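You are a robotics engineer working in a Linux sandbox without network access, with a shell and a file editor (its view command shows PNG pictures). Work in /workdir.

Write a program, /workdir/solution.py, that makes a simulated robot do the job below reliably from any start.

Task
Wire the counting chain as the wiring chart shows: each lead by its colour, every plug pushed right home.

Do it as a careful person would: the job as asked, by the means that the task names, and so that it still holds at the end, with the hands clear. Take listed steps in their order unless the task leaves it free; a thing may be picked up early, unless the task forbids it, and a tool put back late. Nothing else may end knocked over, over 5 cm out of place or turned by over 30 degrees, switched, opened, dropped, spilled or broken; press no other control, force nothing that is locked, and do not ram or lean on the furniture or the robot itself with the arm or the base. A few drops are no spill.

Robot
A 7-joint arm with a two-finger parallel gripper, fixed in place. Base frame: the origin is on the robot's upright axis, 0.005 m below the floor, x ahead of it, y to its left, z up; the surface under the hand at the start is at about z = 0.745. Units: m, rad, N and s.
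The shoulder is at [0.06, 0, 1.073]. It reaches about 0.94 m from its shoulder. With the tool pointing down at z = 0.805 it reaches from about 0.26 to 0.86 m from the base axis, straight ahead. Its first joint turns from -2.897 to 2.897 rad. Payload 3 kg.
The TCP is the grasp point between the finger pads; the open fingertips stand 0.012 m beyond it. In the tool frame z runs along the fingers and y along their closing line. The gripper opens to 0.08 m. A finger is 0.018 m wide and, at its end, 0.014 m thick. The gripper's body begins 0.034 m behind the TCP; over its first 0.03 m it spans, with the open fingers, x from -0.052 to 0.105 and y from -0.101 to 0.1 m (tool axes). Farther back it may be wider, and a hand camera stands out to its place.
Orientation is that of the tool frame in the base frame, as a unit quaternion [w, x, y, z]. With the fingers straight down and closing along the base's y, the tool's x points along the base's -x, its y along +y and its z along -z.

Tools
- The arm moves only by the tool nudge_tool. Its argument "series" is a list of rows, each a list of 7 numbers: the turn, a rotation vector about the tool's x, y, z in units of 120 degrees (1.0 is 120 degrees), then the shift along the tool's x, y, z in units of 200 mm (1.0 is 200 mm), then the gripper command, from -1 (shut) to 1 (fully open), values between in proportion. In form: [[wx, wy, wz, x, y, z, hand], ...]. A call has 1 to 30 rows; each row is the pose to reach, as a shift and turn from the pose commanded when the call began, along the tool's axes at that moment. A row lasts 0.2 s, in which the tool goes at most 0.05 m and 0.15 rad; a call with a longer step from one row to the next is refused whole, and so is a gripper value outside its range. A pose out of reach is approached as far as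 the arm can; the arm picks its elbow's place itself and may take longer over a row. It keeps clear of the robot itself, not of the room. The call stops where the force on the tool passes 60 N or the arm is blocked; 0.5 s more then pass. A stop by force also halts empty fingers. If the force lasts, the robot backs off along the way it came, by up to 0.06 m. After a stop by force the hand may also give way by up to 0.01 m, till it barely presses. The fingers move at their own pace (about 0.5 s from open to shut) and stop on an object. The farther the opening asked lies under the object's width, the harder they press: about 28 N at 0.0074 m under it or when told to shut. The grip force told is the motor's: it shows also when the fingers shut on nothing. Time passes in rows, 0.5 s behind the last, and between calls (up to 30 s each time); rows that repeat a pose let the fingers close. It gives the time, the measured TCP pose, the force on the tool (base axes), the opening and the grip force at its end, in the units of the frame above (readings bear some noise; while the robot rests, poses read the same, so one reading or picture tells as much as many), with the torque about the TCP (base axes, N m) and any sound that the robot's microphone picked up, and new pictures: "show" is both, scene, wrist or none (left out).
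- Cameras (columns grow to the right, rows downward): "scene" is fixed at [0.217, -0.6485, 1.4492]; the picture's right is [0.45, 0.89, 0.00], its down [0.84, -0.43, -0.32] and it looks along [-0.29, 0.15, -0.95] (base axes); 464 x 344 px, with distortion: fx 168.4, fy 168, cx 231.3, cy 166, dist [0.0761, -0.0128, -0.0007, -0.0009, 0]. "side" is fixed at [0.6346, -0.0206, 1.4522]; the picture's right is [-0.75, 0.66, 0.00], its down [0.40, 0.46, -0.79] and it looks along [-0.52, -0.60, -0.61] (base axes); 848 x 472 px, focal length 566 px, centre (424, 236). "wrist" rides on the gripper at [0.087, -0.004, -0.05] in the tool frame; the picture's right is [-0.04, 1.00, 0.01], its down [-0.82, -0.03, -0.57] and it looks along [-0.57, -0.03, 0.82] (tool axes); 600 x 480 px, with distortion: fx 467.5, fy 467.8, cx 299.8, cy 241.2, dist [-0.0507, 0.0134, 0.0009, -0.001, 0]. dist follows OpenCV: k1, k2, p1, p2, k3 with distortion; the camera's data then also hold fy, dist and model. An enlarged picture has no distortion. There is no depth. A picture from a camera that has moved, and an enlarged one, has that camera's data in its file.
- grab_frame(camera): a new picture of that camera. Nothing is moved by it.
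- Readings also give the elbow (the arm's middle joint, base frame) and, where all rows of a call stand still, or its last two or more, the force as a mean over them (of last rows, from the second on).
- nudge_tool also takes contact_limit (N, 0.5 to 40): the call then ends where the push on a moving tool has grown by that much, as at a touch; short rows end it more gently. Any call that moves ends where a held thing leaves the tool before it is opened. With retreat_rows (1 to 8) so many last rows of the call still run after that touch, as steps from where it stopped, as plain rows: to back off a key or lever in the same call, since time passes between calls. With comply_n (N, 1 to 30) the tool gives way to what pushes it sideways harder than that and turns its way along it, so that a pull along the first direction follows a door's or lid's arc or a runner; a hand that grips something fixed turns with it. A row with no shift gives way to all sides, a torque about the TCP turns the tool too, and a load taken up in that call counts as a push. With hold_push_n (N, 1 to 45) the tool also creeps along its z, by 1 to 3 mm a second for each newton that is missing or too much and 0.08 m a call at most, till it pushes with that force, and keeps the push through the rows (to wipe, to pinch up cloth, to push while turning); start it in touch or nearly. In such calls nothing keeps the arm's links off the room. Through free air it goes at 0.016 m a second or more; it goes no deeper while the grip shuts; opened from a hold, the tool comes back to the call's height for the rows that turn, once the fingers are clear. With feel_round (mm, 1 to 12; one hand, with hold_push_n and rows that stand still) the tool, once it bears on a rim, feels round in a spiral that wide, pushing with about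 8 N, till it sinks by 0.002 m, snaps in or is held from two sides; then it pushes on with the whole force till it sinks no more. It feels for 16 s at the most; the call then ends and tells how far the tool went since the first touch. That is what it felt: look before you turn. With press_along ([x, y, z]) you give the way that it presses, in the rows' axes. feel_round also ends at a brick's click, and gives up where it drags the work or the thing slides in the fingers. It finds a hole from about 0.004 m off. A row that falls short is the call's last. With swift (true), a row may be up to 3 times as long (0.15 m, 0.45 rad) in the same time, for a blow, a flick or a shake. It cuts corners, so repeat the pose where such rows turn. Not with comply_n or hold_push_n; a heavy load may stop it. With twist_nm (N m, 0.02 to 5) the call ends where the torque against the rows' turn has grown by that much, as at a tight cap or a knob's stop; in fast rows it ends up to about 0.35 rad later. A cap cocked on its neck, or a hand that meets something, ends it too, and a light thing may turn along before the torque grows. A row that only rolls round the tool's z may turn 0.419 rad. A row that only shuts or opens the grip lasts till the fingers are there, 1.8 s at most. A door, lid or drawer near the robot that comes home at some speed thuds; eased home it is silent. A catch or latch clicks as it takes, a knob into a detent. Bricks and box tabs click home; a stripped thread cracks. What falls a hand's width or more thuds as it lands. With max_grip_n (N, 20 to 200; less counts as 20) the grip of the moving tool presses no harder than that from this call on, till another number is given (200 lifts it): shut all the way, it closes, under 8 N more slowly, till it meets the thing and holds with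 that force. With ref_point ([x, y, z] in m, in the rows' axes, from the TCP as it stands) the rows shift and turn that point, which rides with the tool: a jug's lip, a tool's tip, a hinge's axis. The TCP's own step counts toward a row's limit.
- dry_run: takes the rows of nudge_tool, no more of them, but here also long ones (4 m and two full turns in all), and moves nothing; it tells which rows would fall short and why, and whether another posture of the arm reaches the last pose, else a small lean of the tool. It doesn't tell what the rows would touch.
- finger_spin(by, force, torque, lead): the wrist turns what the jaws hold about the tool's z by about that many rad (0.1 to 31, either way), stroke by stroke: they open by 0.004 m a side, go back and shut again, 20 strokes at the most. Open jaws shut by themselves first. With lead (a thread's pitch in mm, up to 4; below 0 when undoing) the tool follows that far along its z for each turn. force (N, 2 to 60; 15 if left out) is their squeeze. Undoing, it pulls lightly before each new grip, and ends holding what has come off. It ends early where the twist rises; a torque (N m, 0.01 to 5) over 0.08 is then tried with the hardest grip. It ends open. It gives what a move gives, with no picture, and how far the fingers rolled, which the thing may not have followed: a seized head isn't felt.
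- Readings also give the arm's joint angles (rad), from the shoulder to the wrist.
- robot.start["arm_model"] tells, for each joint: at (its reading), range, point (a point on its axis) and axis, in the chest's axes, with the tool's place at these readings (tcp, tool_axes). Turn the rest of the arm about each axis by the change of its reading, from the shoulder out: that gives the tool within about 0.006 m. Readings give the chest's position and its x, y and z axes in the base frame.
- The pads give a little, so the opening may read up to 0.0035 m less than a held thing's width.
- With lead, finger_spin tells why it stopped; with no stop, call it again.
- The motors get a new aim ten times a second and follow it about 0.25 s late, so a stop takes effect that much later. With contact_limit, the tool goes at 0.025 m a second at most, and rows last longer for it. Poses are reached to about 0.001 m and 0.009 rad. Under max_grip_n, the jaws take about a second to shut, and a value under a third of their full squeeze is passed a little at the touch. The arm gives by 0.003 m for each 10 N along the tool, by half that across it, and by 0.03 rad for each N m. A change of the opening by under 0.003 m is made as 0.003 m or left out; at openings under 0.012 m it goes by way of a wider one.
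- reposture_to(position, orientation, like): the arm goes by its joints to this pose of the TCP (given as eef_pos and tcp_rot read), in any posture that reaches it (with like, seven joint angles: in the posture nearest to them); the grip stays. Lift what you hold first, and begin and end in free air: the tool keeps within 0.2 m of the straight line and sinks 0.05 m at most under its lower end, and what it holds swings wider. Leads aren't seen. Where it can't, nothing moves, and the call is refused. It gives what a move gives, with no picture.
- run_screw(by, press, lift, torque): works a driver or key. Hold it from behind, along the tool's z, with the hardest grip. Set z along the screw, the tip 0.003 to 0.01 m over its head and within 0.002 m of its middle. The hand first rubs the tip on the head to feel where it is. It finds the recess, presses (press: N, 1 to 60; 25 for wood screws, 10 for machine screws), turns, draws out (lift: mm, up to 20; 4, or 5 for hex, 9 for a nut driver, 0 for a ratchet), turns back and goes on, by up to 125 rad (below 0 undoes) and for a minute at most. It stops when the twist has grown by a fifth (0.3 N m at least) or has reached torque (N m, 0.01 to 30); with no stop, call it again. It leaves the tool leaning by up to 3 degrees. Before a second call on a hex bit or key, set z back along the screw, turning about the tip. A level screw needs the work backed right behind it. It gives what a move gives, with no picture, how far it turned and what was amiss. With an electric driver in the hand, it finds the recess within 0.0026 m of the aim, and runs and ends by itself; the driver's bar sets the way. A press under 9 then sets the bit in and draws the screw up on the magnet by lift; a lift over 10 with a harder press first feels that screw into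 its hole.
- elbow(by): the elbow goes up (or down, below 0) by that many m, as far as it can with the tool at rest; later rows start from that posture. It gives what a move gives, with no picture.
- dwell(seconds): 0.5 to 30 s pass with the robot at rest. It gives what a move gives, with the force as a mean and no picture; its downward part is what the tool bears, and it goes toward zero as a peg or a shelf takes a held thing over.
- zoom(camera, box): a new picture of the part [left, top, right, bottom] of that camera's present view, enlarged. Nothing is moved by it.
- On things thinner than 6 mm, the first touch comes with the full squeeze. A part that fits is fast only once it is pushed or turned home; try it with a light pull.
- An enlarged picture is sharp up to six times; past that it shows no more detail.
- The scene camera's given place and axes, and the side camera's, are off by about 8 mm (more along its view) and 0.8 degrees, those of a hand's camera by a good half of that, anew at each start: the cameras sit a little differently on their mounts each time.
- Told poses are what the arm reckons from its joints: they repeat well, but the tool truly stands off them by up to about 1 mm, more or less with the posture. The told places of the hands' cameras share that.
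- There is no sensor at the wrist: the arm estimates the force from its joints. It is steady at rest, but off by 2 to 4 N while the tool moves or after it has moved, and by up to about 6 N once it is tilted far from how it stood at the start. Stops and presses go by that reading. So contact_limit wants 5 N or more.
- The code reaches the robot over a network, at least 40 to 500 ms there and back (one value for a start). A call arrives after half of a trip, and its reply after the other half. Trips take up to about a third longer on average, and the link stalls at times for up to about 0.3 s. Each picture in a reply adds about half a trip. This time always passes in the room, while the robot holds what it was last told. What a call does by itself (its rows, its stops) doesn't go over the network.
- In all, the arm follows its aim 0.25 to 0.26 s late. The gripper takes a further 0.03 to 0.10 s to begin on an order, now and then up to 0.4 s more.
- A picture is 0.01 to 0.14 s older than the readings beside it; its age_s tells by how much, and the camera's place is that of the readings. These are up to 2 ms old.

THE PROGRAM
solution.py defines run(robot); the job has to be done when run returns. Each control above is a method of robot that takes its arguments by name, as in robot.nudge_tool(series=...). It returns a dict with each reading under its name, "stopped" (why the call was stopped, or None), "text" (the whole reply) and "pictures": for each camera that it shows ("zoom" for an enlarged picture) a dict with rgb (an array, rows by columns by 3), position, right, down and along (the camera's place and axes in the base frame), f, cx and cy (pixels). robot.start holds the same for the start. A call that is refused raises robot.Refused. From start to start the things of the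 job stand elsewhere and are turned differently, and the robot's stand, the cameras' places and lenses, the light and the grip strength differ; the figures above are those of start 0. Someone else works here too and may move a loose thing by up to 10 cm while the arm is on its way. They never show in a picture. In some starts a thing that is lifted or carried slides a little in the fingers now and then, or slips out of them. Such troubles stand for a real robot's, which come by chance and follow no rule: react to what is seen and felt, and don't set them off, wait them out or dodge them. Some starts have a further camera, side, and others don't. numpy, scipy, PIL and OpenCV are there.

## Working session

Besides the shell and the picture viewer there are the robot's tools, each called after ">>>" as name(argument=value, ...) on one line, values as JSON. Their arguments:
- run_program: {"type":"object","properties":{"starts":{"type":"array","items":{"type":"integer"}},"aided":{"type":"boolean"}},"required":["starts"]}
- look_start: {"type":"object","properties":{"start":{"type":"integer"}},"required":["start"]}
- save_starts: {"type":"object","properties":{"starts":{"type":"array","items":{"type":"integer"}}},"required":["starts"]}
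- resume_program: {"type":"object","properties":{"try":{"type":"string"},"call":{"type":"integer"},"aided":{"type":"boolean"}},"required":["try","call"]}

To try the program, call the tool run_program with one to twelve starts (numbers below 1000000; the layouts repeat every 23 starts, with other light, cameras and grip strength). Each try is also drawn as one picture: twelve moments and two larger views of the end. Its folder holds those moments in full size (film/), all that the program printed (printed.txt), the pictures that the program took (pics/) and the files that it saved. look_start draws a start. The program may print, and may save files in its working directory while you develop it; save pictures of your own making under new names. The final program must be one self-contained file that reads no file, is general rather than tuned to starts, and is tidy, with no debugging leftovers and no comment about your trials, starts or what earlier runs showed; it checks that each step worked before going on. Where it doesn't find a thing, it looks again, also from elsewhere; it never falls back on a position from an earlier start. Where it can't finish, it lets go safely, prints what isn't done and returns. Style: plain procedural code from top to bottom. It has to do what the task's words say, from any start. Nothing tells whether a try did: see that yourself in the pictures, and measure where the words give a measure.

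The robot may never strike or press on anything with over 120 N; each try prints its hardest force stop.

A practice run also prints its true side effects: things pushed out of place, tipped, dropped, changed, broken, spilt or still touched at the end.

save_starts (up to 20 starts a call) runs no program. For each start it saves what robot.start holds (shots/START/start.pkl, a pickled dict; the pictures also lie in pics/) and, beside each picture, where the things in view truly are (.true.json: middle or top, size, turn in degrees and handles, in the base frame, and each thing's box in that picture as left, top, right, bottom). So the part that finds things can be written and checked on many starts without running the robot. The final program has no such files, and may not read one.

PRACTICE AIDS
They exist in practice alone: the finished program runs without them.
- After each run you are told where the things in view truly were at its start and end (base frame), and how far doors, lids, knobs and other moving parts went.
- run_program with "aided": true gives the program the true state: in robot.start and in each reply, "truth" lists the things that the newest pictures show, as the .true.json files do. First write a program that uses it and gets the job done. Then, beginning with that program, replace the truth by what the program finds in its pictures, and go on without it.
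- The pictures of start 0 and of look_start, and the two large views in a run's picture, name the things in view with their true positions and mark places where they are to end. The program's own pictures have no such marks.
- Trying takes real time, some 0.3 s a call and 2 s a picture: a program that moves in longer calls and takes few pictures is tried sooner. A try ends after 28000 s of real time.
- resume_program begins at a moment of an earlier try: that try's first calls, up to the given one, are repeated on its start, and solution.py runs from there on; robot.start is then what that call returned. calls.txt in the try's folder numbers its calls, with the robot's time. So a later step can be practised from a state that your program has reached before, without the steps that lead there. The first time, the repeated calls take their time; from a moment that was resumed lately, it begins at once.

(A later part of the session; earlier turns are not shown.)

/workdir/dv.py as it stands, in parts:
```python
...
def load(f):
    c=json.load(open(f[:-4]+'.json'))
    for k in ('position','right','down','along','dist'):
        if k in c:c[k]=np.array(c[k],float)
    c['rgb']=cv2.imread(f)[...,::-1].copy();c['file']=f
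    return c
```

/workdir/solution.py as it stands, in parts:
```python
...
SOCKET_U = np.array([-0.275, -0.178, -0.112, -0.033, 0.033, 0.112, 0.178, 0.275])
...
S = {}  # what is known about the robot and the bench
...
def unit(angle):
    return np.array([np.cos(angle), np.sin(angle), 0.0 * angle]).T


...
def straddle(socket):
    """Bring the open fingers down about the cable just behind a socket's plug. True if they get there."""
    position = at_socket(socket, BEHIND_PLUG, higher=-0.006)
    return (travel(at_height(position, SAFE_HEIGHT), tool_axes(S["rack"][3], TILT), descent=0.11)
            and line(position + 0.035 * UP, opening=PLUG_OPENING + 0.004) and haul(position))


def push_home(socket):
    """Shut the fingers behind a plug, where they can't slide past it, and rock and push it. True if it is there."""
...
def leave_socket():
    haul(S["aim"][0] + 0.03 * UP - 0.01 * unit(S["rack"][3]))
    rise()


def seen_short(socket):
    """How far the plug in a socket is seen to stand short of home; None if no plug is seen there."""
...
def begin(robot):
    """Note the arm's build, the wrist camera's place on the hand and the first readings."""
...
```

```bash
cd /workdir && cat src/8*.py src/9*.py
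```

```text
# ---------------------------------------------------------------- the job

def begin(robot):
    """Note the arm's build, the wrist camera's place on the hand and the first readings."""
    start = robot.start
    take(start)
    wrist = start["pictures"]["wrist"]
    S["robot"] = robot
    S["model"] = {key: np.array(value, float) for key, value in start["arm_model"].items()}
    S["chest"] = np.array(start["chest position"], float)
    S["chest_axes"] = np.array(start["chest axes"], float).T
    S["shoulder"] = S["chest"] + S["chest_axes"] @ S["model"]["point"][0]
    S["home"], S["aim"], S["opening"] = S["tcp"], (S["tcp"], S["axes"]), 0.08
    S["lens"] = S["axes"].T @ (wrist["position"] - S["tcp"])
    S["sight"] = S["axes"].T @ wrist["along"]
    S["mount"], S["felt_aside"] = np.zeros(6), 0.0
    S["plugged"], S["heard"] = set(), set()  # the sockets that have a plug, and those where it was heard to snap in
    S["tried"], S["steps"], S["reach"] = [], [], {}


def wire_up():
    """Look, then draw a plug clear or plug one in, till all are in; then check each, and redo any that isn't home.

    Gives the sockets whose plugs are home."""
    feel_table(survey_table())
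    for _ in range(MOST_STEPS):
        step = choose_step(survey_table())
        if step is not None:
            action, plan = step
            dbg('STEP', plan["plug"]["colour"], *([plan["socket"], to_bench(plan["plug"]["place"])[:2].round(3), round(np.degrees(wrap(plan["plug"]["heading"] - S["rack"][3])))] + ([] if plan["course"] is None else [to_bench(plan["course"][4])[:2].round(3), round(np.degrees(wrap(direction(plan["course"][0] - plan["course"][4]) - S["rack"][3])))]) if "socket" in plan else ['draw', round(float(plan["cost"]), 1), 's', plan["s"], to_bench(plan["point"])[:2].round(3), to_bench(plan["end"])[:2].round(3), 'head', round(np.degrees(wrap(plan["heading"] - S["rack"][3]))), round(np.degrees(plan["turn"])), 'tilt', plan["tilt"], 'open', round(1000 * plan["opening"]), 'final', plan["final"]]))
            S["steps"].append(plan["plug"]["colour"])
            action(plan)
            rise()
        if step is None or len(S["plugged"]) == len(SOCKETS):
            believed = set(S["plugged"])
            home = {socket for socket in range(len(SOCKETS)) if check_socket(socket)}
            if S["plugged"] == believed:
                return home
    return S["plugged"]


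def run(robot):
    begin(robot)
    if not find_rack():
        print("Not done: the instruments weren't found, so no lead is plugged in.")
        return
    try:
        home = wire_up()
        overview([(0.0, -0.08)])
    except robot.Refused as refusal:
        print(f"Stopped, since the robot refused a move: {refusal}")
        home = S["plugged"]
        set_down()
        rise()
    for colour, sockets in CHART.items():
        for socket in sockets:
            if socket not in home:
                print(f"Not done: the {colour} lead isn't pushed home in {SOCKETS[socket]}.")
```

```bash
cd /workdir && python3 - <<'E'
from PIL import Image
ims=[Image.open(f'runs/034_start4016/pics/{n}_wrist.png') for n in (558,560,562,566)]
W=Image.new('RGB',(1200,960))
for i,m in enumerate(ims): W.paste(m,((i%2)*600,(i//2)*480))
W.save('/tmp/c4016.png')
E
cat devwrap.py; grep -n "snapped" src/10_arm.py src/20_move.py; awk '{print $1,$2,$4}' runs/034_start4016/calls.txt | awk '{printf "%s:%s ", $1, substr($3,1,1)} END{print ""}' | fold -w 200
```

```text
_run=run
WATCH=True
CAP=2000
def run(robot):
    import pickle,sys,time,traceback
    log=[];out=open('dev.txt','w')
    class W:
        start=robot.start;Refused=robot.Refused
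        def __getattr__(self,name):
            def f(**kw):
                fr=sys._getframe(1);st=[]
                while fr and len(st)<4:
                    st.append(fr.f_code.co_name);fr=fr.f_back
                try:r=getattr(robot,name)(**kw)
                except robot.Refused as e:
                    print(len(log),name,'REFUSED',e,file=out,flush=True);raise
                rr={k:v for k,v in r.items() if k!='pictures'}
                rr['pictures']={k:{a:b for a,b in v.items() if a!='rgb'} for k,v in (r.get('pictures') or {}).items()}
                log.append((name,kw,rr,st))
                ex=[l for l in r['text'].split('\n') if l.split(':')[0] not in ('clock','eef_pos','tcp_rot','force','mean force','torque','grip_width','finger_force','joint angles','elbow','chest position','chest axes',"joints allow a turn about the tool's z of")]
                s='%d %s %s'%(len(log),name[:5],'<'.join(st[:3]))
                if 'eef_pos' in r:
                    p=np.array(r['eef_pos']);F=np.array(r.get('mean force',r['force']))
                    if 'rack' in S:F=to_bench(F+S['rack'][:3]);p=to_bench(p)
                    s+=' t=%.1f p=%s F=%s w=%.1f'%(r['clock'],(p*1000).round(1).tolist(),F.round(1).tolist(),r['grip_width']*1000)
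                    if 'like' in kw:s+=' dq=%.2f dp=%.1f'%(abs(np.array(kw['like'])-r['joint angles']).max(),1000*np.linalg.norm(np.array(kw['position'])-r['eef_pos']))
                print(s,r.get('stopped') or '',' | '.join(ex) if name!='grab_frame' else '',file=out,flush=True)
                if r.get('clock',0)>CAP:raise StopIteration
                return r
            return f
    global dbg,TRUTH
    def TRUTH():
        if not robot.start.get('truth') or not WATCH:return ''
        r=S['robot'].grab_frame(camera='side' if 'side' in robot.start['pictures'] else 'scene')
        return [((to_bench(np.array(t['centre']))*1000).round().astype(int).tolist(),t.get('tilt')) for t in r.get('truth') or [] if t['name']==S['steps'][-1]+' plug']
    def dbg(*a,quiet=False):quiet or print('   #',*[np.round(x,4).tolist() if isinstance(x,(np.ndarray,float)) else x for x in a],file=out,flush=True)
    t0=time.time()
    try:_run(W())
    except StopIteration:print('CAP')
    finally:
        print('real time %.0f cpu %.0f'%(time.time()-t0,time.process_time()),file=out,flush=True)
        st={k:v for k,v in robot.start.items() if k!='pictures'}
        pickle.dump(dict(log=log,start=st,S={k:v for k,v in S.items() if k not in ('robot','rack_views')}),open('log.pkl','wb'))
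src/20_move.py:9:    S["snapped"] = S.get("snapped") or "snap" in S["text"]
1:r 2:g 3:r 4:d 5:g 6:r 7:d 8:g 9:r 10:d 11:g 12:r 13:d 14:g 15:r 16:d 17:g 18:r 19:g 20:r 21:r 22:g 23:r 24:r 25:n 26:n 27:n 28:r 29:g 30:r 31:r 32:g 33:r 34:r 35:g 36:r 37:r 38:r 39:n 40:g 41:n 42:n
 43:n 44:n 45:n 46:n 47:n 48:n 49:r 50:r 51:r 52:r 53:n 54:r 55:n 56:n 57:r 58:r 59:n 60:n 61:n 62:n 63:r 64:n 65:n 66:n 67:n 68:n 69:n 70:n 71:n 72:n 73:n 74:n 75:n 76:n 77:n 78:n 79:n 80:n 81:r 82:g
 83:r 84:r 85:g 86:r 87:r 88:r 89:r 90:g 91:r 92:r 93:n 94:g 95:n 96:n 97:n 98:n 99:n 100:n 101:n 102:r 103:n 104:r 105:n 106:n 107:n 108:n 109:n 110:n 111:n 112:n 113:n 114:n 115:n 116:n 117:n 118:n 
119:n 120:r 121:g 122:r 123:r 124:g 125:r 126:r 127:g 128:r 129:n 130:n 131:n 132:n 133:n 134:n 135:n 136:n 137:n 138:n 139:n 140:n 141:n 142:n 143:r 144:g 145:r 146:r 147:g 148:r 149:r 150:g 151:r 15
2:r 153:r 154:n 155:g 156:n 157:n 158:n 159:n 160:n 161:n 162:n 163:n 164:r 165:r 166:n 167:r 168:n 169:r 170:n 171:n 172:r 173:n 174:r 175:n 176:r 177:n 178:n 179:n 180:n 181:n 182:n 183:n 184:n 185:
n 186:n 187:n 188:n 189:n 190:n 191:n 192:n 193:n 194:n 195:n 196:n 197:n 198:n 199:n 200:n 201:n 202:n 203:r 204:r 205:g 206:r 207:r 208:g 209:r 210:r 211:g 212:r 213:r 214:n 215:g 216:n 217:n 218:n 
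219:n 220:n 221:n 222:n 223:n 224:r 225:n 226:n 227:n 228:n 229:n 230:n 231:n 232:n 233:n 234:n 235:n 236:n 237:n 238:n 239:n 240:r 241:r 242:g 243:r 244:r 245:g 246:r 247:r 248:g 249:r 250:r 251:r 25
2:n 253:g 254:n 255:n 256:n 257:n 258:n 259:n 260:n 261:n 262:n 263:n 264:n 265:n 266:n 267:n 268:n 269:n 270:n 271:n 272:n 273:n 274:n 275:r 276:n 277:n 278:n 279:n 280:n 281:r 282:n 283:r 284:r 285:
r 286:n 287:r 288:n 289:r 290:n 291:r 292:r 293:r 294:r 295:n 296:n 297:n 298:n 299:n 300:n 301:n 302:n 303:n 304:n 305:n 306:n 307:n 308:n 309:n 310:n 311:r 312:g 313:r 314:r 315:g 316:r 317:r 318:g 
319:r 320:r 321:r 322:n 323:g 324:n 325:n 326:n 327:n 328:n 329:n 330:n 331:r 332:n 333:r 334:n 335:n 336:n 337:n 338:n 339:n 340:n 341:n 342:n 343:n 344:n 345:n 346:n 347:n 348:n 349:n 350:r 351:g 35
2:r 353:r 354:g 355:r 356:g 357:r 358:r 359:n 360:g 361:n 362:n 363:n 364:n 365:n 366:n 367:n 368:r 369:n 370:n 371:n 372:n 373:n 374:n 375:n 376:n 377:n 378:n 379:n 380:r 381:n 382:n 383:n 384:n 385:
n 386:n 387:n 388:n 389:n 390:n 391:n 392:n 393:n 394:n 395:n 396:n 397:n 398:n 399:n 400:n 401:n 402:n 403:n 404:r 405:n 406:n 407:n 408:n 409:n 410:n 411:n 412:n 413:n 414:n 415:n 416:n 417:n 418:n 
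419:n 420:n 421:r 422:r 423:g 424:r 425:r 426:g 427:r 428:g 429:r 430:r 431:r 432:r 433:n 434:g 435:n 436:n 437:n 438:n 439:n 440:n 441:n 442:n 443:r 444:n 445:n 446:n 447:n 448:n 449:n 450:n 451:n 45
2:n 453:n 454:n 455:n 456:n 457:n 458:n 459:r 460:r 461:g 462:r 463:g 464:r 465:g 466:r 467:g 468:r 469:g 470:r 471:g 472:r 473:g 474:r 475:g 476:r 477:g 
```

View /tmp/c4016.png

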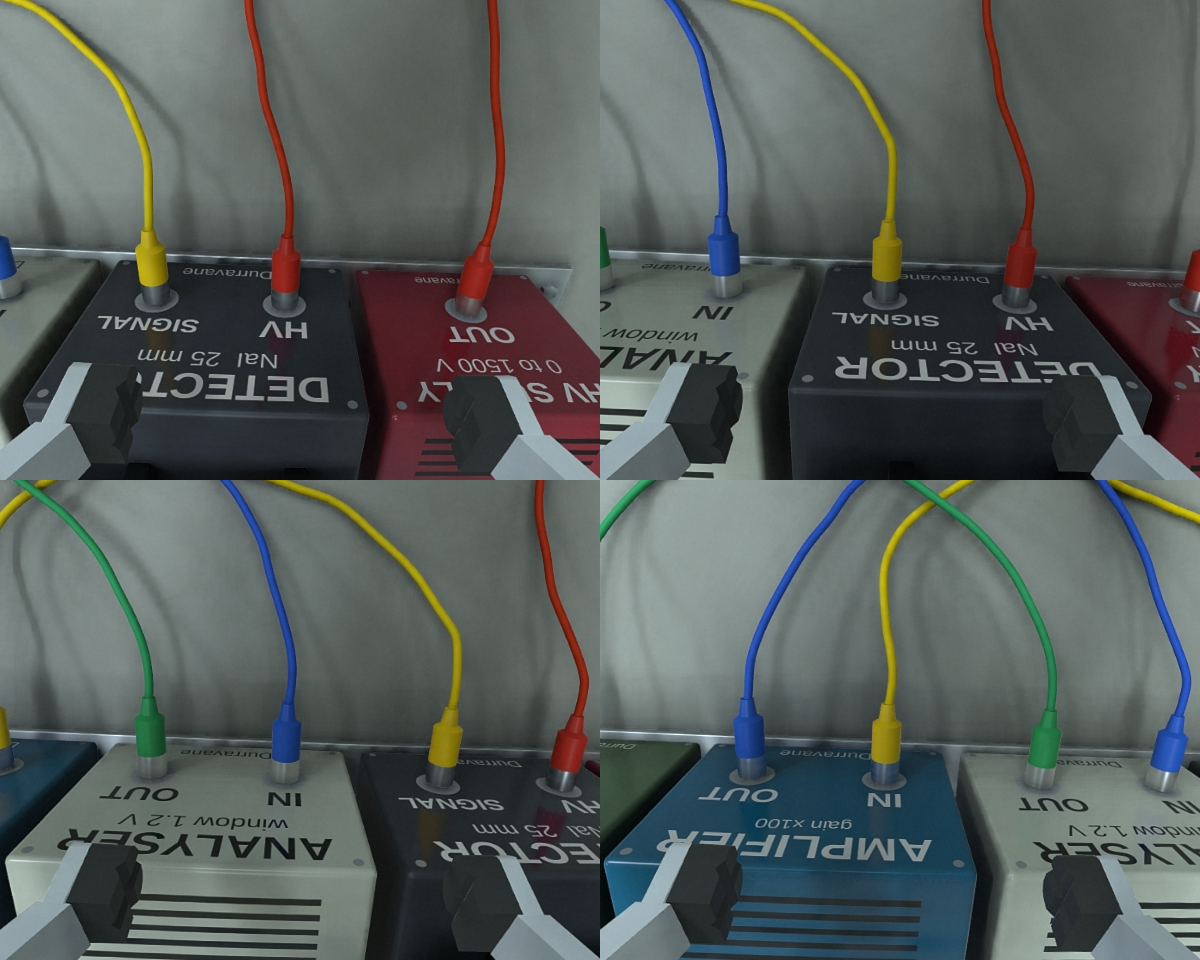

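```bash
cd /workdir && sed -n 1,30p src/20_move.py; grep -n -A8 "^def to_bench\|^def on_bench" src/*.py; python3 - <<'E'
import pickle,glob,numpy as np
for d in sorted(glob.glob('runs/03[01]_start*')):
    L=pickle.load(open(d+'/log.pkl','rb'))
    T=[l[2].get('truth') for l in L['log'] if l[2].get('truth')][-1]
    P=np.array([t['centre'] for t in T if t['name'].endswith('plug')])
    r=np.array(L['S']['rack']);f=np.array([np.cos(r[3]),np.sin(r[3])]);u=np.array([f[1],-f[0]])
    a=(P[:,:2]-r[:2])@u;v=-(P[:,:2]-r[:2])@f;o=np.argsort(a)
    res=v-np.polyval(np.polyfit(a,v,1),a)
    print(d[5:],len(P),'v %.1f'%(v.mean()*1e3),'z %.1f'%((P[:,2].mean()-r[2])*1e3),np.round(res[o]*1e3,2))
print([t for t in T if t['name'].endswith('plug')][0])
E
```

```text
def take(reply):
    """Keep the readings of a reply."""
    w, x, y, z = reply["tcp_rot"]
    S["tcp"] = np.array(reply["eef_pos"], float)
    S["axes"] = Rotation.from_quat([x, y, z, w]).as_matrix()
    S["joints"] = np.array(reply["joint angles"], float)
    S["force"] = np.array(reply.get("mean force", reply["force"]), float)
    S["width"], S["stopped"], S["text"] = reply["grip_width"], reply.get("stopped"), reply.get("text", "")
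    S["snapped"] = S.get("snapped") or "snap" in S["text"]


def arrived(reply, position, axes):
    """Keep the readings of a move and note the pose that is now commanded. True if it ran to its end."""
    take(reply)
    whole = not S["stopped"] and "out of reach" not in S["text"]
    S["aim"] = (position, axes) if whole else (S["tcp"], S["axes"])
    return whole


def line(position, axes=None, opening=None, step=0.04, hold=0, **options):
    """Move the TCP straight to a pose; `hold` more rows stay there. True if it gets there."""
    start, start_axes = S["aim"]
    axes = start_axes if axes is None else axes
    S["opening"] = S["opening"] if opening is None else min(opening, 0.08)
    shift, turn = start_axes.T @ (position - start), turn_vector(start_axes.T @ axes)
    count = int(max(np.linalg.norm(shift) / step, np.linalg.norm(turn) / 0.14)) + 1
    if count + hold > 30:
        return (line((start + position) / 2, start_axes @ turn_matrix(turn / 2), step=step, **options)
                and line(position, axes, step=step, hold=hold, **options))
    whole = np.r_[turn / np.radians(120), shift / 0.2]
src/30_cam.py:48:def on_bench(u, v, w, rack=None):
src/30_cam.py-49-    """Base-frame points from rack coordinates."""
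src/30_cam.py-50-    x, y, z, facing = S["rack"] if rack is None else rack
src/30_cam.py-51-    u, v, w = (np.asarray(a, float)[..., None] for a in (u, v, w))
src/30_cam.py-52-    return np.array([x, y, z]) + u * unit(facing - np.pi / 2) - v * unit(facing) + w * UP
src/30_cam.py-53-
src/30_cam.py-54-
src/30_cam.py:55:def to_bench(points):
src/30_cam.py-56-    offset, facing = points - S["rack"][:3], S["rack"][3]
src/30_cam.py-57-    return np.stack([offset @ unit(facing - np.pi / 2), -offset @ unit(facing), offset[..., 2]], -1)
src/30_cam.py-58-
src/30_cam.py-59-
src/30_cam.py-60-def look():
src/30_cam.py-61-    picture = S["robot"].grab_frame(camera="wrist")["pictures"]["wrist"]
src/30_cam.py-62-    return dict(picture, on_hand=True, tool=S["axes"])
src/30_cam.py-63-
030_start130 8 v 10.0 z 45.2 [ 0.01  0.07 -0.18  0.12 -0.12  0.18 -0.07 -0.01]
030_start2305 8 v 9.9 z 45.0 [ 0.46 -0.33 -0.51 -0.38  0.39  0.52  0.29 -0.45]
030_start2323 8 v 10.5 z 44.5 [ 0.05 -0.24  0.2  -0.39  0.12  0.53  0.04 -0.32]
030_start3002 8 v 8.3 z 45.9 [ 0.15 -0.08 -0.27  0.1  -0.1   0.27  0.08 -0.15]
030_start3003 8 v 9.8 z 44.8 [-0.47  0.09  0.47 -0.07  0.32 -0.22  0.16 -0.28]
030_start3008 8 v 9.8 z 44.9 [-0.44  0.17  0.23  0.1   0.15  0.02  0.08 -0.31]
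030_start3009 8 v 9.3 z 45.3 [ 0.5  -0.08 -0.55  0.09 -0.39  0.32 -0.16  0.26]
030_start3010 8 v 9.8 z 45.1 [-0.08 -0.15  0.36  0.24 -0.24 -0.36  0.15  0.08]
030_start3011 8 v 9.0 z 45.0 [-0.1  -0.15  0.39  0.24 -0.23 -0.37  0.16  0.07]
030_start3012 8 v 8.7 z 45.4 [ 0.03  0.01 -0.08  0.02 -0.02  0.08 -0.01 -0.03]
030_start3013 8 v 9.6 z 45.0 [ 0.28 -0.19  0.19 -0.49 -0.04  0.28 -0.28  0.25]
030_start3014 8 v 8.8 z 46.6 [ 0.09 -0.07 -0.14  0.05 -0.05  0.14  0.07 -0.09]
031_start136 8 v 9.6 z 44.6 [-0.1  -0.15  0.39  0.24 -0.23 -0.37  0.16  0.07]
031_start3011 8 v 9.1 z 44.9 [-0.07 -0.21  0.3   0.12 -0.37  0.45 -0.04 -0.18]
031_start3015 8 v 9.2 z 44.8 [-0.16 -0.15  0.04  0.28  0.47 -0.29 -0.09 -0.09]
031_start3016 8 v 9.3 z 46.2 [ 0.04 -0.29 -0.22  0.36  0.33  0.02 -0.01 -0.24]
031_start3017 8 v 9.6 z 44.9 [ 0.14 -0.27 -0.11  0.07  0.24  0.34 -0.5   0.09]
031_start3018 8 v 10.0 z 44.9 [ 0.09  0.12 -0.18 -0.19  0.46 -0.55  0.1   0.17]
031_start3019 8 v 10.5 z 44.4 [-0.23 -0.07 -0.04  0.21  0.24  0.55 -0.42 -0.25]
031_start3020 8 v 9.9 z 44.9 [-0.15  0.11  0.05 -0.11 -0.17  0.74 -0.32 -0.14]
031_start3021 8 v 9.5 z 44.4 [-0.14 -0.21  0.05  0.29  0.48 -0.28 -0.1  -0.1 ]
031_start3022 8 v 10.5 z 44.7 [-0.15  0.08  0.27 -0.1   0.1  -0.27 -0.08  0.15]
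031_start3023 8 v 10.1 z 44.5 [-0.03 -0.08  0.25 -0.16  0.16 -0.25  0.08  0.03]
031_start3024 8 v 9.7 z 45.0 [-0.45 -0.09  0.44  0.48  0.    0.04 -0.39 -0.03]
{'name': 'red plug', 'centre': [0.818, 0.253, 0.794], 'size': [0.014, 0.014, 0.042], 'yaw': 85.0, 'tilt': 90, 'foot_top_z': [0.786, 0.801]}
```

```bash
cd /workdir && cat src/65_look.py | sed -n 1,75p; grep -n -A48 "^def refine_plug" src/50_leads.py; for d in runs/032_start*; do echo -n "$d "; grep -E "# NOTE [0-7] \[" $d/dev.txt | tail -8 | sed -E 's/.*NOTE ([0-7]) \[.*, (.*)\]/\1:\2/' | tr '\n' ' '; echo; done;  for d in runs/03[01]_start*; do echo -n "$d "; grep -E "# NOTE [0-7] \[" $d/dev.txt | tail -8 | sed -E 's/.*NOTE ([0-7]) \[.*, (.*)\]/\1:\2/' | tr '\n' ' '; echo; done
```

```text
# ---------------------------------------------------------------- looking at the table

def look_down_at(point):
    """A close picture of a spot on the table from above, or None."""
    u, v, _ = to_bench(point)
    point = on_bench(np.clip(u, 0.12 - TABLE_END, TABLE_END - 0.12), v, 0)
    for heading in (S["rack"][3], bearing(point)):
        for slope in (0.25, 0.4, 0.55, 0.7):
            axes = tool_axes(heading, slope - 0.55)
            lens = axes @ S["lens"]
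            eye = point - (SAFE_HEIGHT + lens[2]) * np.tan(slope) * unit(heading)
            if posture(at_height(eye - lens, SAFE_HEIGHT), axes) is not None:
                return look() if travel(at_height(eye - lens, SAFE_HEIGHT), axes) else None
    return None


def overview(spots):
    """Pictures from high up; each shows the table from its spot (u, v) toward the robot."""
    pictures = []
    for u, v in sorted(spots, reverse=bool(to_bench(S["tcp"])[0] > 0)):
        for back in (0.38, 0.32, 0.44, 0.26):
            axes = tool_axes(S["rack"][3], np.arctan2(back, 0.5) - np.arctan(1.2))
            if travel(on_bench(u, v + back, 0.5) - axes @ S["lens"], axes, slack=0.05):
                pictures.append(look())
                break
    return pictures


def read_lead(masks, pictures, colour):
    """A lead that isn't plugged in at both ends: its cable, its loose plugs and where others lie over it."""
    empty = [socket for socket in CHART[colour] if socket not in S["plugged"]]
    anchor = on_bench(SOCKET_U[sum(CHART[colour]) - empty[0]], 0.03, 0.002) if len(empty) == 1 else None
    plugs = []
    for plug in detect_plugs(masks, colour)[:len(empty)]:
        nearest = min(pictures, key=lambda picture: np.linalg.norm(picture["position"] - plug["place"]))
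        plugs.append(dict(refine_plug(plug, [nearest]) or plug, seen=True))
    ends = [tail(plug) for plug in plugs] + ([] if anchor is None else [anchor])
    while len(ends) < 2:
        # A plug that can't be made out is taken to lie where its cable ends.
        row, column = np.unravel_index(cv2.blur(masks[colour], (25, 25)).argmax(), MAP_U.shape)
        course = trace_cable(masks, colour, None, ends[0] if ends else from_cells(column, row, 0.002))
        if len(course) < 12 or masks[colour].sum() < 300:
            return None
        pointing = course[0] - course[5]
        plugs.insert(0, {"colour": colour, "seen": False, "place": course[0], "pitch": 0.0,
                         "heading": np.arctan2(pointing[1], pointing[0])})
        ends.insert(0, tail(plugs[0]))
    cable = trace_cable(masks, colour, *ends)
    for plug, course in zip(plugs, (cable, cable[::-1])):
        plug["cable"] = course
    dense = ndimage.zoom(cable, (4, 1), order=1)
    shown = {other: sample(mask, cells(dense)[None])[0] for other, mask in masks.items()}
    solid = {other: sample(cv2.blur(mask, (21, 21)), cells(dense)[None])[0] > 0.12 for other, mask in masks.items()}
    under = {other: dense[solid[other] & (shown[other] > shown[colour] + 0.4)] for other in masks}
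    return {"colour": colour, "cable": cable, "plugs": plugs, "anchor": anchor,
            "under": {other: spots for other, spots in under.items() if len(spots)}}


def read_table(pictures):
    masks = table_map(pictures)
    leads = [read_lead(masks, pictures, colour) for colour in CHART if colour not in finished()]
    return {"masks": masks, "leads": [lead for lead in leads if lead],
            "whole": all(lead and all(plug["seen"] for plug in lead["plugs"]) for lead in leads)}


def survey_table():
    """Look over the table, and further afield if a plug is missing."""
    pictures = overview([(-0.2, -0.02), (0.2, -0.02)])
    bench = read_table(pictures)
    if bench["whole"]:
        return bench
    dbg('NOTE missing')
    return read_table(pictures + overview([(-0.36, -0.04), (-0.16, 0.14), (0.0, -0.08), (0.2, 0.14), (0.4, -0.04)]))


109:def refine_plug(plug, pictures):
110-    """Fit a plug's place, heading and pitch to its colour edges. None if it isn't there."""
111-    def posed(values):
112-        return dict(plug, place=values[:3], heading=values[3], pitch=values[4])
113-
114-    first = np.r_[plug["place"], plug["heading"], plug["pitch"]]
115-    leeway = np.array([0.01, 0.01, 0.003 if len(pictures) > 1 else 0.0002, 1.0, 0.2 if len(pictures) > 1 else 0.02])
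116-    eyes = [camera_frame(picture)[0] for picture in pictures]
117-    values = first
118-    for reach in (0.005, 0.003, 0.002):
119-        edges = []
120-        for picture, eye in zip(pictures, eyes):
121-            points, outward = barrel_outline(posed(values), eye)
122-            pixels = project(picture, points)
123-            normals = project(picture, points + 0.001 * outward) - pixels
124-            normals /= np.linalg.norm(normals, axis=1, keepdims=True) + 1e-9
125-            scale = picture["f"] / np.linalg.norm(eye - values[:3])
126-            steps = np.arange(-reach * scale - 2, reach * scale + 2, 0.25)
127-            profiles = sample(lead_colours(picture)[plug["colour"]],
128-                              pixels[:, None] + steps[:, None] * normals[:, None])
129-            fall = -ndimage.gaussian_filter1d(profiles, 4, axis=1, order=1, mode="nearest")
130-            clear = (fall.max(1) > 0.008) & in_view(picture, pixels, 4)
131-            edges.append((pixels + steps[fall.argmax(1), None] * normals, normals / scale, clear))
132-
133-        def misses(values):
134-            errors = [((project(picture, barrel_outline(posed(values), eye)[0]) - edge) * normals).sum(1)[clear]
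135-                      for picture, eye, (edge, normals, clear) in zip(pictures, eyes, edges)]
136-            return np.concatenate([error / 0.0004 for error in errors] + [(values - first) / leeway])
137-
138-        fit = least_squares(misses, values, loss="soft_l1", x_scale=[0.001] * 3 + [0.05] * 2, max_nfev=25)
139-        values = fit.x
140-    agreeing = np.sum(np.abs(fit.fun[:-5]) < 2) / (len(pictures) * len(points))
141-    return posed(values) if agreeing > 0.6 else None
142-
143-
144-def trace_cable(masks, colour, start, end):
145-    """The cable's course as points 5 mm apart; with no `start`, from as far back as it can be followed."""
146-    own = cv2.GaussianBlur(masks[colour], (0, 0), 1.2)[::2, ::2]
147-    any_lead = cv2.dilate(sum(masks.values()), np.ones((3, 3)))[::2, ::2]
148-    cost = (1 / (0.03 + own + 0.12 * np.minimum(any_lead, 1))).ravel()
149-    index = np.arange(own.size).reshape(own.shape)
150-    links = [(index[:, :-1], index[:, 1:], 1.0), (index[:-1], index[1:], 1.0),
151-             (index[:-1, :-1], index[1:, 1:], 1.414), (index[:-1, 1:], index[1:, :-1], 1.414)]
152-    first, second = (np.concatenate([link[k].ravel() for link in links]) for k in (0, 1))
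153-    length = np.concatenate([np.full(link[0].size, link[2]) for link in links])
154-    graph = sparse.csr_matrix((length * (cost[first] + cost[second]), (first, second)), shape=(own.size,) * 2)
155-
156-    def node(point):
157-        return np.ravel_multi_index(np.rint(cells(point)[::-1] / 2).astype(int), own.shape, mode="clip")
runs/032_start3002 0:-1.0 1:-0.9 2:-1.4 3:-0.4 4:-0.5 5:-0.3 6:-0.4 7:0.0 
runs/032_start3003 0:0.1 1:0.5 2:0.3 3:0.1 4:0.5 5:0.5 6:0.7 7:-0.1 
runs/032_start3025 0:0.5 1:0.4 2:0.6 3:0.6 4:0.7 5:0.6 6:0.4 7:0.5 
runs/032_start3026 0:-1.0 1:-1.1 2:-0.3 3:0.1 4:-0.0 5:0.5 6:-0.0 7:0.4 
runs/032_start3027 0:0.1 1:0.1 2:0.0 3:0.6 4:1.0 5:0.5 6:0.5 7:0.7 
runs/032_start3028 0:0.5 1:-0.6 2:-0.4 3:-0.4 4:0.0 5:-0.2 6:0.3 7:-0.4 
runs/032_start3029 0:-0.6 1:-0.4 2:-0.4 3:-0.1 4:-0.3 5:-0.0 6:-0.1 7:-0.6 
runs/032_start3030 0:-0.0 1:-0.4 2:-0.4 3:0.0 4:-0.1 5:0.1 6:-0.1 7:-0.1 
runs/032_start3031 0:-0.3 1:-0.6 2:-0.7 3:0.3 4:0.2 5:0.1 6:0.5 7:0.2 
runs/032_start3032 0:-0.2 1:-0.1 2:0.0 3:0.1 4:0.1 5:0.3 6:0.4 7:0.4 
runs/032_start3033 0:-0.5 1:-0.0 2:-0.3 3:0.3 4:0.2 5:-0.1 6:-0.5 7:-0.4 
runs/032_start3034 0:-0.3 1:-0.3 2:-0.5 3:-0.1 4:-0.0 5:-0.1 6:-0.2 7:-0.5 
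runs/030_start130 0:0.3 1:0.5 2:0.2 3:0.4 4:-0.1 5:-0.0 6:-0.1 7:-0.9 
runs/030_start2305 1:-1.4 2:-1.2 3:0.3 4:0.0 5:0.9 6:1.0 7:1.9 7:1.3 
runs/030_start2323 0:0.7 1:0.5 2:0.2 3:0.7 4:0.5 5:0.3 6:0.3 7:0.5 
runs/030_start3002 0:-0.4 1:-0.5 2:-1.1 3:-0.1 4:-0.6 5:-0.5 6:-0.8 7:-0.6 
runs/030_start3003 0:-0.7 1:0.0 2:-0.2 3:0.2 4:0.3 5:0.2 6:0.0 7:0.5 
runs/030_start3008 0:-0.1 1:-0.3 2:-0.5 3:0.1 4:0.3 5:0.1 6:0.5 7:0.1 
runs/030_start3009 0:-0.3 1:-0.5 2:-0.5 3:0.8 4:0.1 5:-0.3 6:-0.0 7:-0.3 
runs/030_start3010 0:-0.1 1:0.3 2:-0.1 3:0.1 4:0.1 5:0.2 6:-0.0 7:-0.2 
runs/030_start3011 0:-0.8 1:-1.0 2:-0.9 3:-0.5 4:-0.2 5:-0.2 6:-0.2 7:-0.1 
runs/030_start3012 0:0.5 1:-1.2 2:-0.5 3:-0.1 4:-0.2 5:0.1 6:0.2 7:-0.4 
runs/030_start3013 0:0.4 1:0.4 2:0.3 3:0.5 4:0.4 5:0.0 6:-0.4 7:-0.5 
runs/030_start3014 0:0.1 1:-0.1 2:-0.5 3:1.0 4:-0.0 5:-0.2 6:0.2 7:-0.1 
runs/031_start136 1:-0.6 2:3.8 2:-0.6 3:-0.1 4:-0.5 5:0.4 6:-0.0 7:-0.6 
runs/031_start3011 1:-0.5 2:-0.8 3:-0.2 4:2.8 4:-0.1 5:-0.2 6:-0.1 7:-0.0 
runs/031_start3015 0:0.1 1:-0.4 2:0.1 3:0.1 4:0.2 5:0.5 6:0.9 7:0.2 
runs/031_start3016 0:0.1 1:-0.1 2:-0.3 3:0.0 4:-0.2 5:-0.1 6:-0.2 7:-0.2 
runs/031_start3017 0:-0.7 1:-0.6 2:-0.5 3:-0.0 4:0.1 5:0.2 6:0.0 7:-0.1 
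runs/031_start3018 0:-0.3 1:0.2 2:0.3 3:0.9 4:1.1 5:0.5 6:0.6 7:0.6 
runs/031_start3019 0:-0.1 1:-0.0 2:0.2 3:1.0 4:0.3 5:0.1 6:-0.7 7:-0.2 
runs/031_start3020 0:0.2 1:0.4 2:0.2 3:0.5 4:0.6 5:0.8 6:0.2 7:-0.2 
runs/031_start3021 0:-0.1 1:0.5 2:-0.0 3:0.0 4:0.7 5:0.5 6:-0.2 7:0.4 
runs/031_start3022 0:0.6 1:-0.2 2:0.4 3:0.6 4:0.8 5:0.6 6:0.7 7:0.5 
runs/031_start3023 0:-0.3 1:0.3 2:0.1 3:-0.0 4:0.2 5:0.7 6:-0.1 7:-0.4 
runs/031_start3024 0:-0.3 1:-0.0 2:0.8 3:0.9 4:1.0 5:0.3 6:-0.2 7:0.4 
```

```bash
cd /workdir && sed -n 1,47p src/30_cam.py; cat runs/034_start4016/pics/560_wrist.json; cat src/40_rack.py
```

```text
# ---------------------------------------------------------------- cameras

def camera_frame(picture, mount=None):
    """Place and axes of a picture's camera; the wrist camera's are corrected for its mount."""
    axes = np.column_stack([picture["right"], picture["down"], picture["along"]])
    place = np.asarray(picture["position"], float)
    if not picture.get("on_hand"):
        return place, axes
    mount = S["mount"] if mount is None else mount
    return place + axes @ mount[:3], axes @ turn_matrix(mount[3:])


def project(picture, points, mount=None):
    """Pixels of base-frame points; those far out of view come out as (-1e4, -1e4)."""
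    place, axes = camera_frame(picture, mount)
    local = (points - place) @ axes
    depth = np.maximum(local[..., 2], 1e-4)
    x, y = local[..., 0] / depth, local[..., 1] / depth
    r2 = x * x + y * y
    k1, k2, p1, p2, k3 = picture.get("dist", np.zeros(5))
    radial = 1 + r2 * (k1 + r2 * (k2 + r2 * k3))
    column = picture["cx"] + picture["f"] * (x * radial + 2 * p1 * x * y + p2 * (r2 + 2 * x * x))
    row = picture["cy"] + picture.get("fy", picture["f"]) * (y * radial + p1 * (r2 + 2 * y * y) + 2 * p2 * x * y)
    pixels = np.stack([column, row], -1)
    pixels[r2 > 2 * (picture["cx"] ** 2 + picture["cy"] ** 2) / picture["f"] ** 2] = -1e4
    return pixels


def in_view(picture, pixels, border=0):
    height, width = picture["rgb"].shape[:2]
    return np.all((pixels >= border) & (pixels <= np.array([width, height]) - 1 - border), axis=-1)


def sample(image, pixels):
    """Bilinear samples of an image at a 2-D array of pixels; zero outside it."""
    pixels = pixels.astype(np.float32)
    return cv2.remap(image, pixels[..., 0], pixels[..., 1], cv2.INTER_LINEAR)


def balanced(rgb):
    """The picture scaled so that its commonest near-grey colour, the table's, reads (1, 1, 1)."""
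    image = rgb.astype(np.float32) + 1
    few = image[::4, ::4].reshape(-1, 3)
    grey = few[(few.min(1) > 0.55 * few.max(1)) & (few.max(1) > 50)]
    return image / np.median(grey if len(grey) > 200 else few, axis=0)


{"position": [0.6349, 0.3436, 0.9707], "right": [-0.0751, 0.9968, 0.0272], "down": [0.9438, 0.0624, 0.3245], "along": [0.3218, 0.05, -0.9455], "f": 433.1, "cx": 296.9, "cy": 234.5, "fy": 432.9, "dist": [-0.0846, 0.0394, 0.0001, -0.0007, 0], "model": "radial", "age_s": 0.072}# ---------------------------------------------------------------- finding the rack

def ramp(value, low, high):
    return np.clip((value - low) / (high - low), 0, 1)


def case_colours(picture):
    """How much each pixel looks like each instrument's case: red, black, cream, blue, green."""
    image = cv2.GaussianBlur(balanced(picture["rgb"]), (0, 0), 1.0)
    red, green, blue = np.moveaxis(image, -1, 0)
    top = image.max(-1) + 0.08
    spread = np.ptp(image, axis=-1) / top
    return [ramp((red - np.maximum(green, blue)) / top, 0.1, 0.3),
            ramp(top, 0.85, 0.6) * ramp(spread, 0.35, 0.2),
            ramp(top, 0.7, 1.0) * ramp(spread, 0.45, 0.3) * (0.5 + 0.5 * ramp((green - blue) / top, 0.02, 0.08)),
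            ramp((blue - red) / top, 0.12, 0.35),
            ramp((green - blue) / top, 0.03, 0.12) * ramp((green - red) / top, -0.02, 0.08)]


def guess_rack(pictures):
    """The rack pose, to a centimetre or two, that best explains the case colours in the pictures."""
    maps = [case_colours(picture) for picture in pictures]

    def scores(poses):
        ahead = unit(poses[:, 2])
        along = np.cross(ahead, UP)
        origin = np.column_stack([poses[:, :2], np.full(len(poses), TABLE_GUESS)])
        total = np.zeros(len(poses))
        for box, (left, right) in enumerate(BOXES):
            spots = np.array([(u, v, w) for u in (left + 0.018, right - 0.018)
                              for v, w in ((0, 0.02), (0, 0.075), (0.015, BOX_TOP), (0.1, BOX_TOP))])
            points = (origin[:, None] + spots[:, :1] * along[:, None] + spots[:, 1:2] * ahead[:, None]
                      + spots[:, 2:] * UP)
            match, seen = np.zeros(len(poses)), np.full(len(poses), 2.0)
            for picture, colours in zip(pictures, maps):
                pixels = project(picture, points)
                visible = in_view(picture, pixels)
                index = np.rint(pixels * visible[..., None]).astype(int)
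                match += (colours[box][index[..., 1], index[..., 0]] * visible).sum(1)
                seen += visible.sum(1)
            total += np.log(0.1 + match / seen)
        return np.exp(total / len(BOXES)) - 0.1

    azimuth, radius, skew = np.meshgrid(bearing(S["home"]) + np.arange(-1.4, 1.41, 0.04),
                                        np.arange(0.5, 0.95, 0.035), np.arange(-0.7, 0.71, 0.1))
    poses = np.column_stack([(S["shoulder"][0] + radius * np.cos(azimuth)).ravel(),
                             (S["shoulder"][1] + radius * np.sin(azimuth)).ravel(), (azimuth + skew).ravel()])
    near = np.stack(np.meshgrid(*[np.linspace(-1, 1, 7)] * 3), -1).reshape(-1, 3) * [0.02, 0.02, 0.06]
    poses = (poses[np.argsort(-scores(poses))[:12], None] + near).reshape(-1, 3)
    score = scores(poses)
    x, y, facing = poses[np.argmax(score)]
    return np.array([x, y, TABLE_GUESS, facing]), score.max()


def find_rings(picture, rack):
    """Where a picture shows empty sockets, as points on the plane of the instruments' fronts."""
    pitch = 0.0005
    u, w = np.meshgrid(np.arange(-0.42, 0.42, pitch), np.arange(-0.03, 0.12, pitch))
    pixels = project(picture, on_bench(u, 0, w, rack))
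    front = cv2.GaussianBlur(sample(picture["rgb"].mean(-1).astype(np.float32), pixels), (0, 0), 1.0)
    radius = np.hypot(*np.mgrid[-18:19, -18:19]) * pitch
    disc = (radius < 0.009).astype(np.float32)
    disc /= disc.sum()
    ring = cv2.GaussianBlur((radius > 0.0037).astype(np.float32), (0, 0), 1.6)
    ring -= (ring * disc).sum()
    ring /= np.sqrt((ring ** 2 * disc).sum())
    variance = cv2.filter2D(front ** 2, -1, disc) - cv2.filter2D(front, -1, disc) ** 2
    match = cv2.filter2D(front, -1, ring * disc) / np.sqrt(np.maximum(variance, 0) + 4)
    peaks = (match > 0.85) & (match == ndimage.maximum_filter(match, 21)) & in_view(picture, pixels, 15)
    rings = []
    for row, column in np.argwhere(peaks[1:-1, 1:-1]) + 1:
        across, upward = match[row, column - 1:column + 2], match[row - 1:row + 2, column]
        du, dw = (0.5 * pitch * (m[0] - m[2]) / (m[0] - 2 * m[1] + m[2] - 1e-9) for m in (across, upward))
        rings.append(on_bench(u[row, column] + du, 0, w[row, column] + dw, rack))
    return np.array(rings).reshape(-1, 3)


def fit_rack(pictures, rack, table=TABLE_GUESS, table_error=0.02):
    """Fit the rack pose and the wrist camera's mount to the sockets seen. True if they agree."""
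    sights = []
    for picture in pictures:
        place = camera_frame(picture)[0]
        rings = find_rings(picture, rack)
        for ring, pixel in zip(rings, project(picture, rings)):
            level = place + (ring - place) * (rack[2] + SOCKET_HEIGHT - place[2]) / (ring[2] - place[2])
            sights.append((picture, pixel, level))
    if len(sights) < 10:
        return False
    levels = np.array([level for _, _, level in sights])

    def gaps(pose):
        return np.linalg.norm(levels[:, None] - on_bench(SOCKET_U, 0, SOCKET_HEIGHT, pose), axis=-1)

    trials = [np.r_[on_bench(u, v, 0, rack), rack[3] + turn] for u in np.arange(-0.12, 0.121, 0.008)
              for v in np.arange(-0.08, 0.081, 0.008) for turn in np.arange(-0.12, 0.121, 0.03)]
    rack = min(trials, key=lambda pose: np.minimum(gaps(pose).min(1), 0.03).sum())
    pairs = [(picture, pixel, gap.argmin()) for (picture, pixel, _), gap in zip(sights, gaps(rack))
             if gap.min() < 0.03]

    def misses(values):
        sockets = on_bench(SOCKET_U, 0, SOCKET_HEIGHT, values[:4])
        errors = [project(picture, sockets, values[4:])[socket] - pixel for picture, pixel, socket in pairs]
        return np.concatenate(errors + [(values[2:3] - table) / table_error, values[4:7] / 0.004, values[7:] / 0.008])

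    fit = least_squares(misses, np.r_[rack, S["mount"]], loss="soft_l1", f_scale=2.0, x_scale=0.01)
    errors = np.linalg.norm(fit.fun[:-7].reshape(-1, 2), axis=1)
    good = [socket for (_, _, socket), error in zip(pairs, errors) if error < 3]
    if len(good) < 10 or len(set(good)) < 7:
        return False
    S["rack"], S["mount"] = fit.x[:4], fit.x[4:]
    return True


def survey_rack(pictures):
    """Look the rack over where the pictures suggest it stands. True once its sockets are located."""
    rack, _ = guess_rack(pictures)
    if not travel(*view_pose(on_bench(0, 0.03, 0, rack), rack[3], 0.15, 0.55), slack=0.06):
        return False
    rack, score = guess_rack([look()] * 2 + pictures)
    if score < 0.4:
        return False
    views = []
    for u, turn, tilt, distance in ((0.0, 0.0, 0.0, 0.34), (-0.15, 0.7, 0.2, 0.30), (-0.2, 0.0, 0.45, 0.25),
                                    (0.15, -0.7, 0.2, 0.30), (0.2, 0.0, 0.45, 0.25)):
        if travel(*view_pose(on_bench(u, 0, SOCKET_HEIGHT, rack), rack[3] + turn, tilt, distance)):
            S["robot"].dwell(seconds=0.5)
            views.append(look())
    S["rack_views"] = views
    return fit_rack(views, rack) and fit_rack(views, S["rack"])


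def find_rack():
    """Locate the rack from the fixed cameras, or else by sweeping the wrist camera round."""
    if survey_rack(list(S["robot"].start["pictures"].values())):
        return True
    for tilt in (0.2, 0.35):
        sweep = []
        for azimuth in bearing(S["home"]) + np.array([-0.9, -0.3, 0.3, 0.9]):
            if travel(S["shoulder"] + 0.42 * unit(azimuth) + 0.05 * UP, tool_axes(azimuth, tilt)):
                sweep.append(look())
        if sweep and survey_rack(sweep):
            return True
    return False
```

```bash
cd /workdir && python3 - <<'E'
import glob
src=''.join(open(f).read() for f in sorted(glob.glob('src/*.py')))
h='''

def run(robot):
    if 'wrist' not in (robot.start.get('pictures') or {}): robot.start['pictures']=robot.grab_frame(camera='wrist')['pictures']
    begin(robot)
    P=np.array([[.72,.509],[.723,.412],[.726,.267],[.728,.201],[.73,.122],[.732,.056],[.734,-.041]])
    U=SOCKET_U[[0,1,3,4,5,6,7]]
    (ux,uy),(x0,y0)=np.polyfit(U,P,1)
    facing=np.arctan2(uy,ux)+np.pi/2
    S['rack']=np.r_[np.array([x0,y0,0.7825-0.045])+0.0096*unit(facing),facing]
    def tr(tag):
        r=robot.grab_frame(camera='wrist')
        print(tag,[(t['name'],t['centre']) for t in r.get('truth') or [] if t['name'].endswith('plug')])
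    print('seen',[round(1000*(seen_short(s) or 0),2) for s in range(8)])
    seen_short(2);tr('before')
    print('straddle',straddle(2));print('there',push_home(2),'snap',S['snapped'])
    leave_socket()
    print('seen after',seen_short(2));tr('after')
'''
open('solution.py','w').write(src+h+open('devwrap.py').read())
E
python3 -m py_compile solution.py && echo ok
```

```text
ok
```

>>> resume_program(try="034_start4016", call=477, aided=true)

```text
start 4016: the program ran to its end; ended at 1040 s after 52 calls; force stops 0; side effects: none; picture: runs/035_start4016/film.png
truly, at the start (base frame, m): red lead middle [0.655, 0.156, 0.742]; red plug middle [0.697, 0.371, 0.745], turned -176.0 degrees; red plug middle [0.573, -0.052, 0.745], turned 2.0 degrees; yellow lead middle [0.592, 0.232, 0.74]; yellow plug middle [0.594, 0.432, 0.745], turned -48.0 degrees; yellow plug middle [0.706, 0.05, 0.745], turned -136.0 degrees; blue lead middle [0.369, 0.123, 0.741]; blue plug middle [0.422, 0.326, 0.745], turned -33.0 degrees; blue plug middle [0.451, -0.061, 0.745], turned -113.0 degrees; green lead middle [0.507, 0.218, 0.74]; green plug middle [0.474, 0.436, 0.745], turned -162.0 degrees; green plug middle [0.545, 0.002, 0.745], turned -149.0 degrees; sample vial middle [0.536, -0.507, 0.982], turned -91.0 degrees
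truly, at the end (base frame, m): red lead middle [0.605, 0.444, 0.758]; red plug middle [0.72, 0.509, 0.783], turned 67.0 degrees; red plug middle [0.723, 0.412, 0.783], turned 118.0 degrees; yellow lead middle [0.627, 0.221, 0.755]; yellow plug middle [0.73, 0.122, 0.782], turned 31.0 degrees; yellow plug middle [0.724, 0.346, 0.783], turned 99.0 degrees; blue lead middle [0.619, 0.164, 0.758]; blue plug middle [0.726, 0.267, 0.782], turned -58.0 degrees; blue plug middle [0.732, 0.056, 0.783], turned 101.0 degrees; green lead middle [0.628, 0.071, 0.758]; green plug middle [0.728, 0.201, 0.783], turned -88.0 degrees; green plug middle [0.734, -0.041, 0.782], turned -177.0 degrees
seen [np.float64(1.76), np.float64(1.51), np.float64(2.11), np.float64(1.53), np.float64(1.85), np.float64(1.91), np.float64(1.31), np.float64(1.08)]
before [('red plug', [0.72, 0.509, 0.783]), ('red plug', [0.723, 0.412, 0.783]), ('yellow plug', [0.73, 0.122, 0.782]), ('yellow plug', [0.723, 0.346, 0.783]), ('blue plug', [0.726, 0.267, 0.782]), ('blue plug', [0.732, 0.056, 0.783]), ('green plug', [0.728, 0.201, 0.783]), ('green plug', [0.734, -0.041, 0.782])]
straddle True
there True snap False
seen after 0.0013126117106563879
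after [('red plug', [0.72, 0.509, 0.783]), ('red plug', [0.723, 0.412, 0.783]), ('yellow plug', [0.73, 0.122, 0.782]), ('yellow plug', [0.724, 0.346, 0.783]), ('blue plug', [0.726, 0.267, 0.782]), ('blue plug', [0.732, 0.056, 0.783]), ('green plug', [0.728, 0.201, 0.783]), ('green plug', [0.734, -0.041, 0.782])]
```

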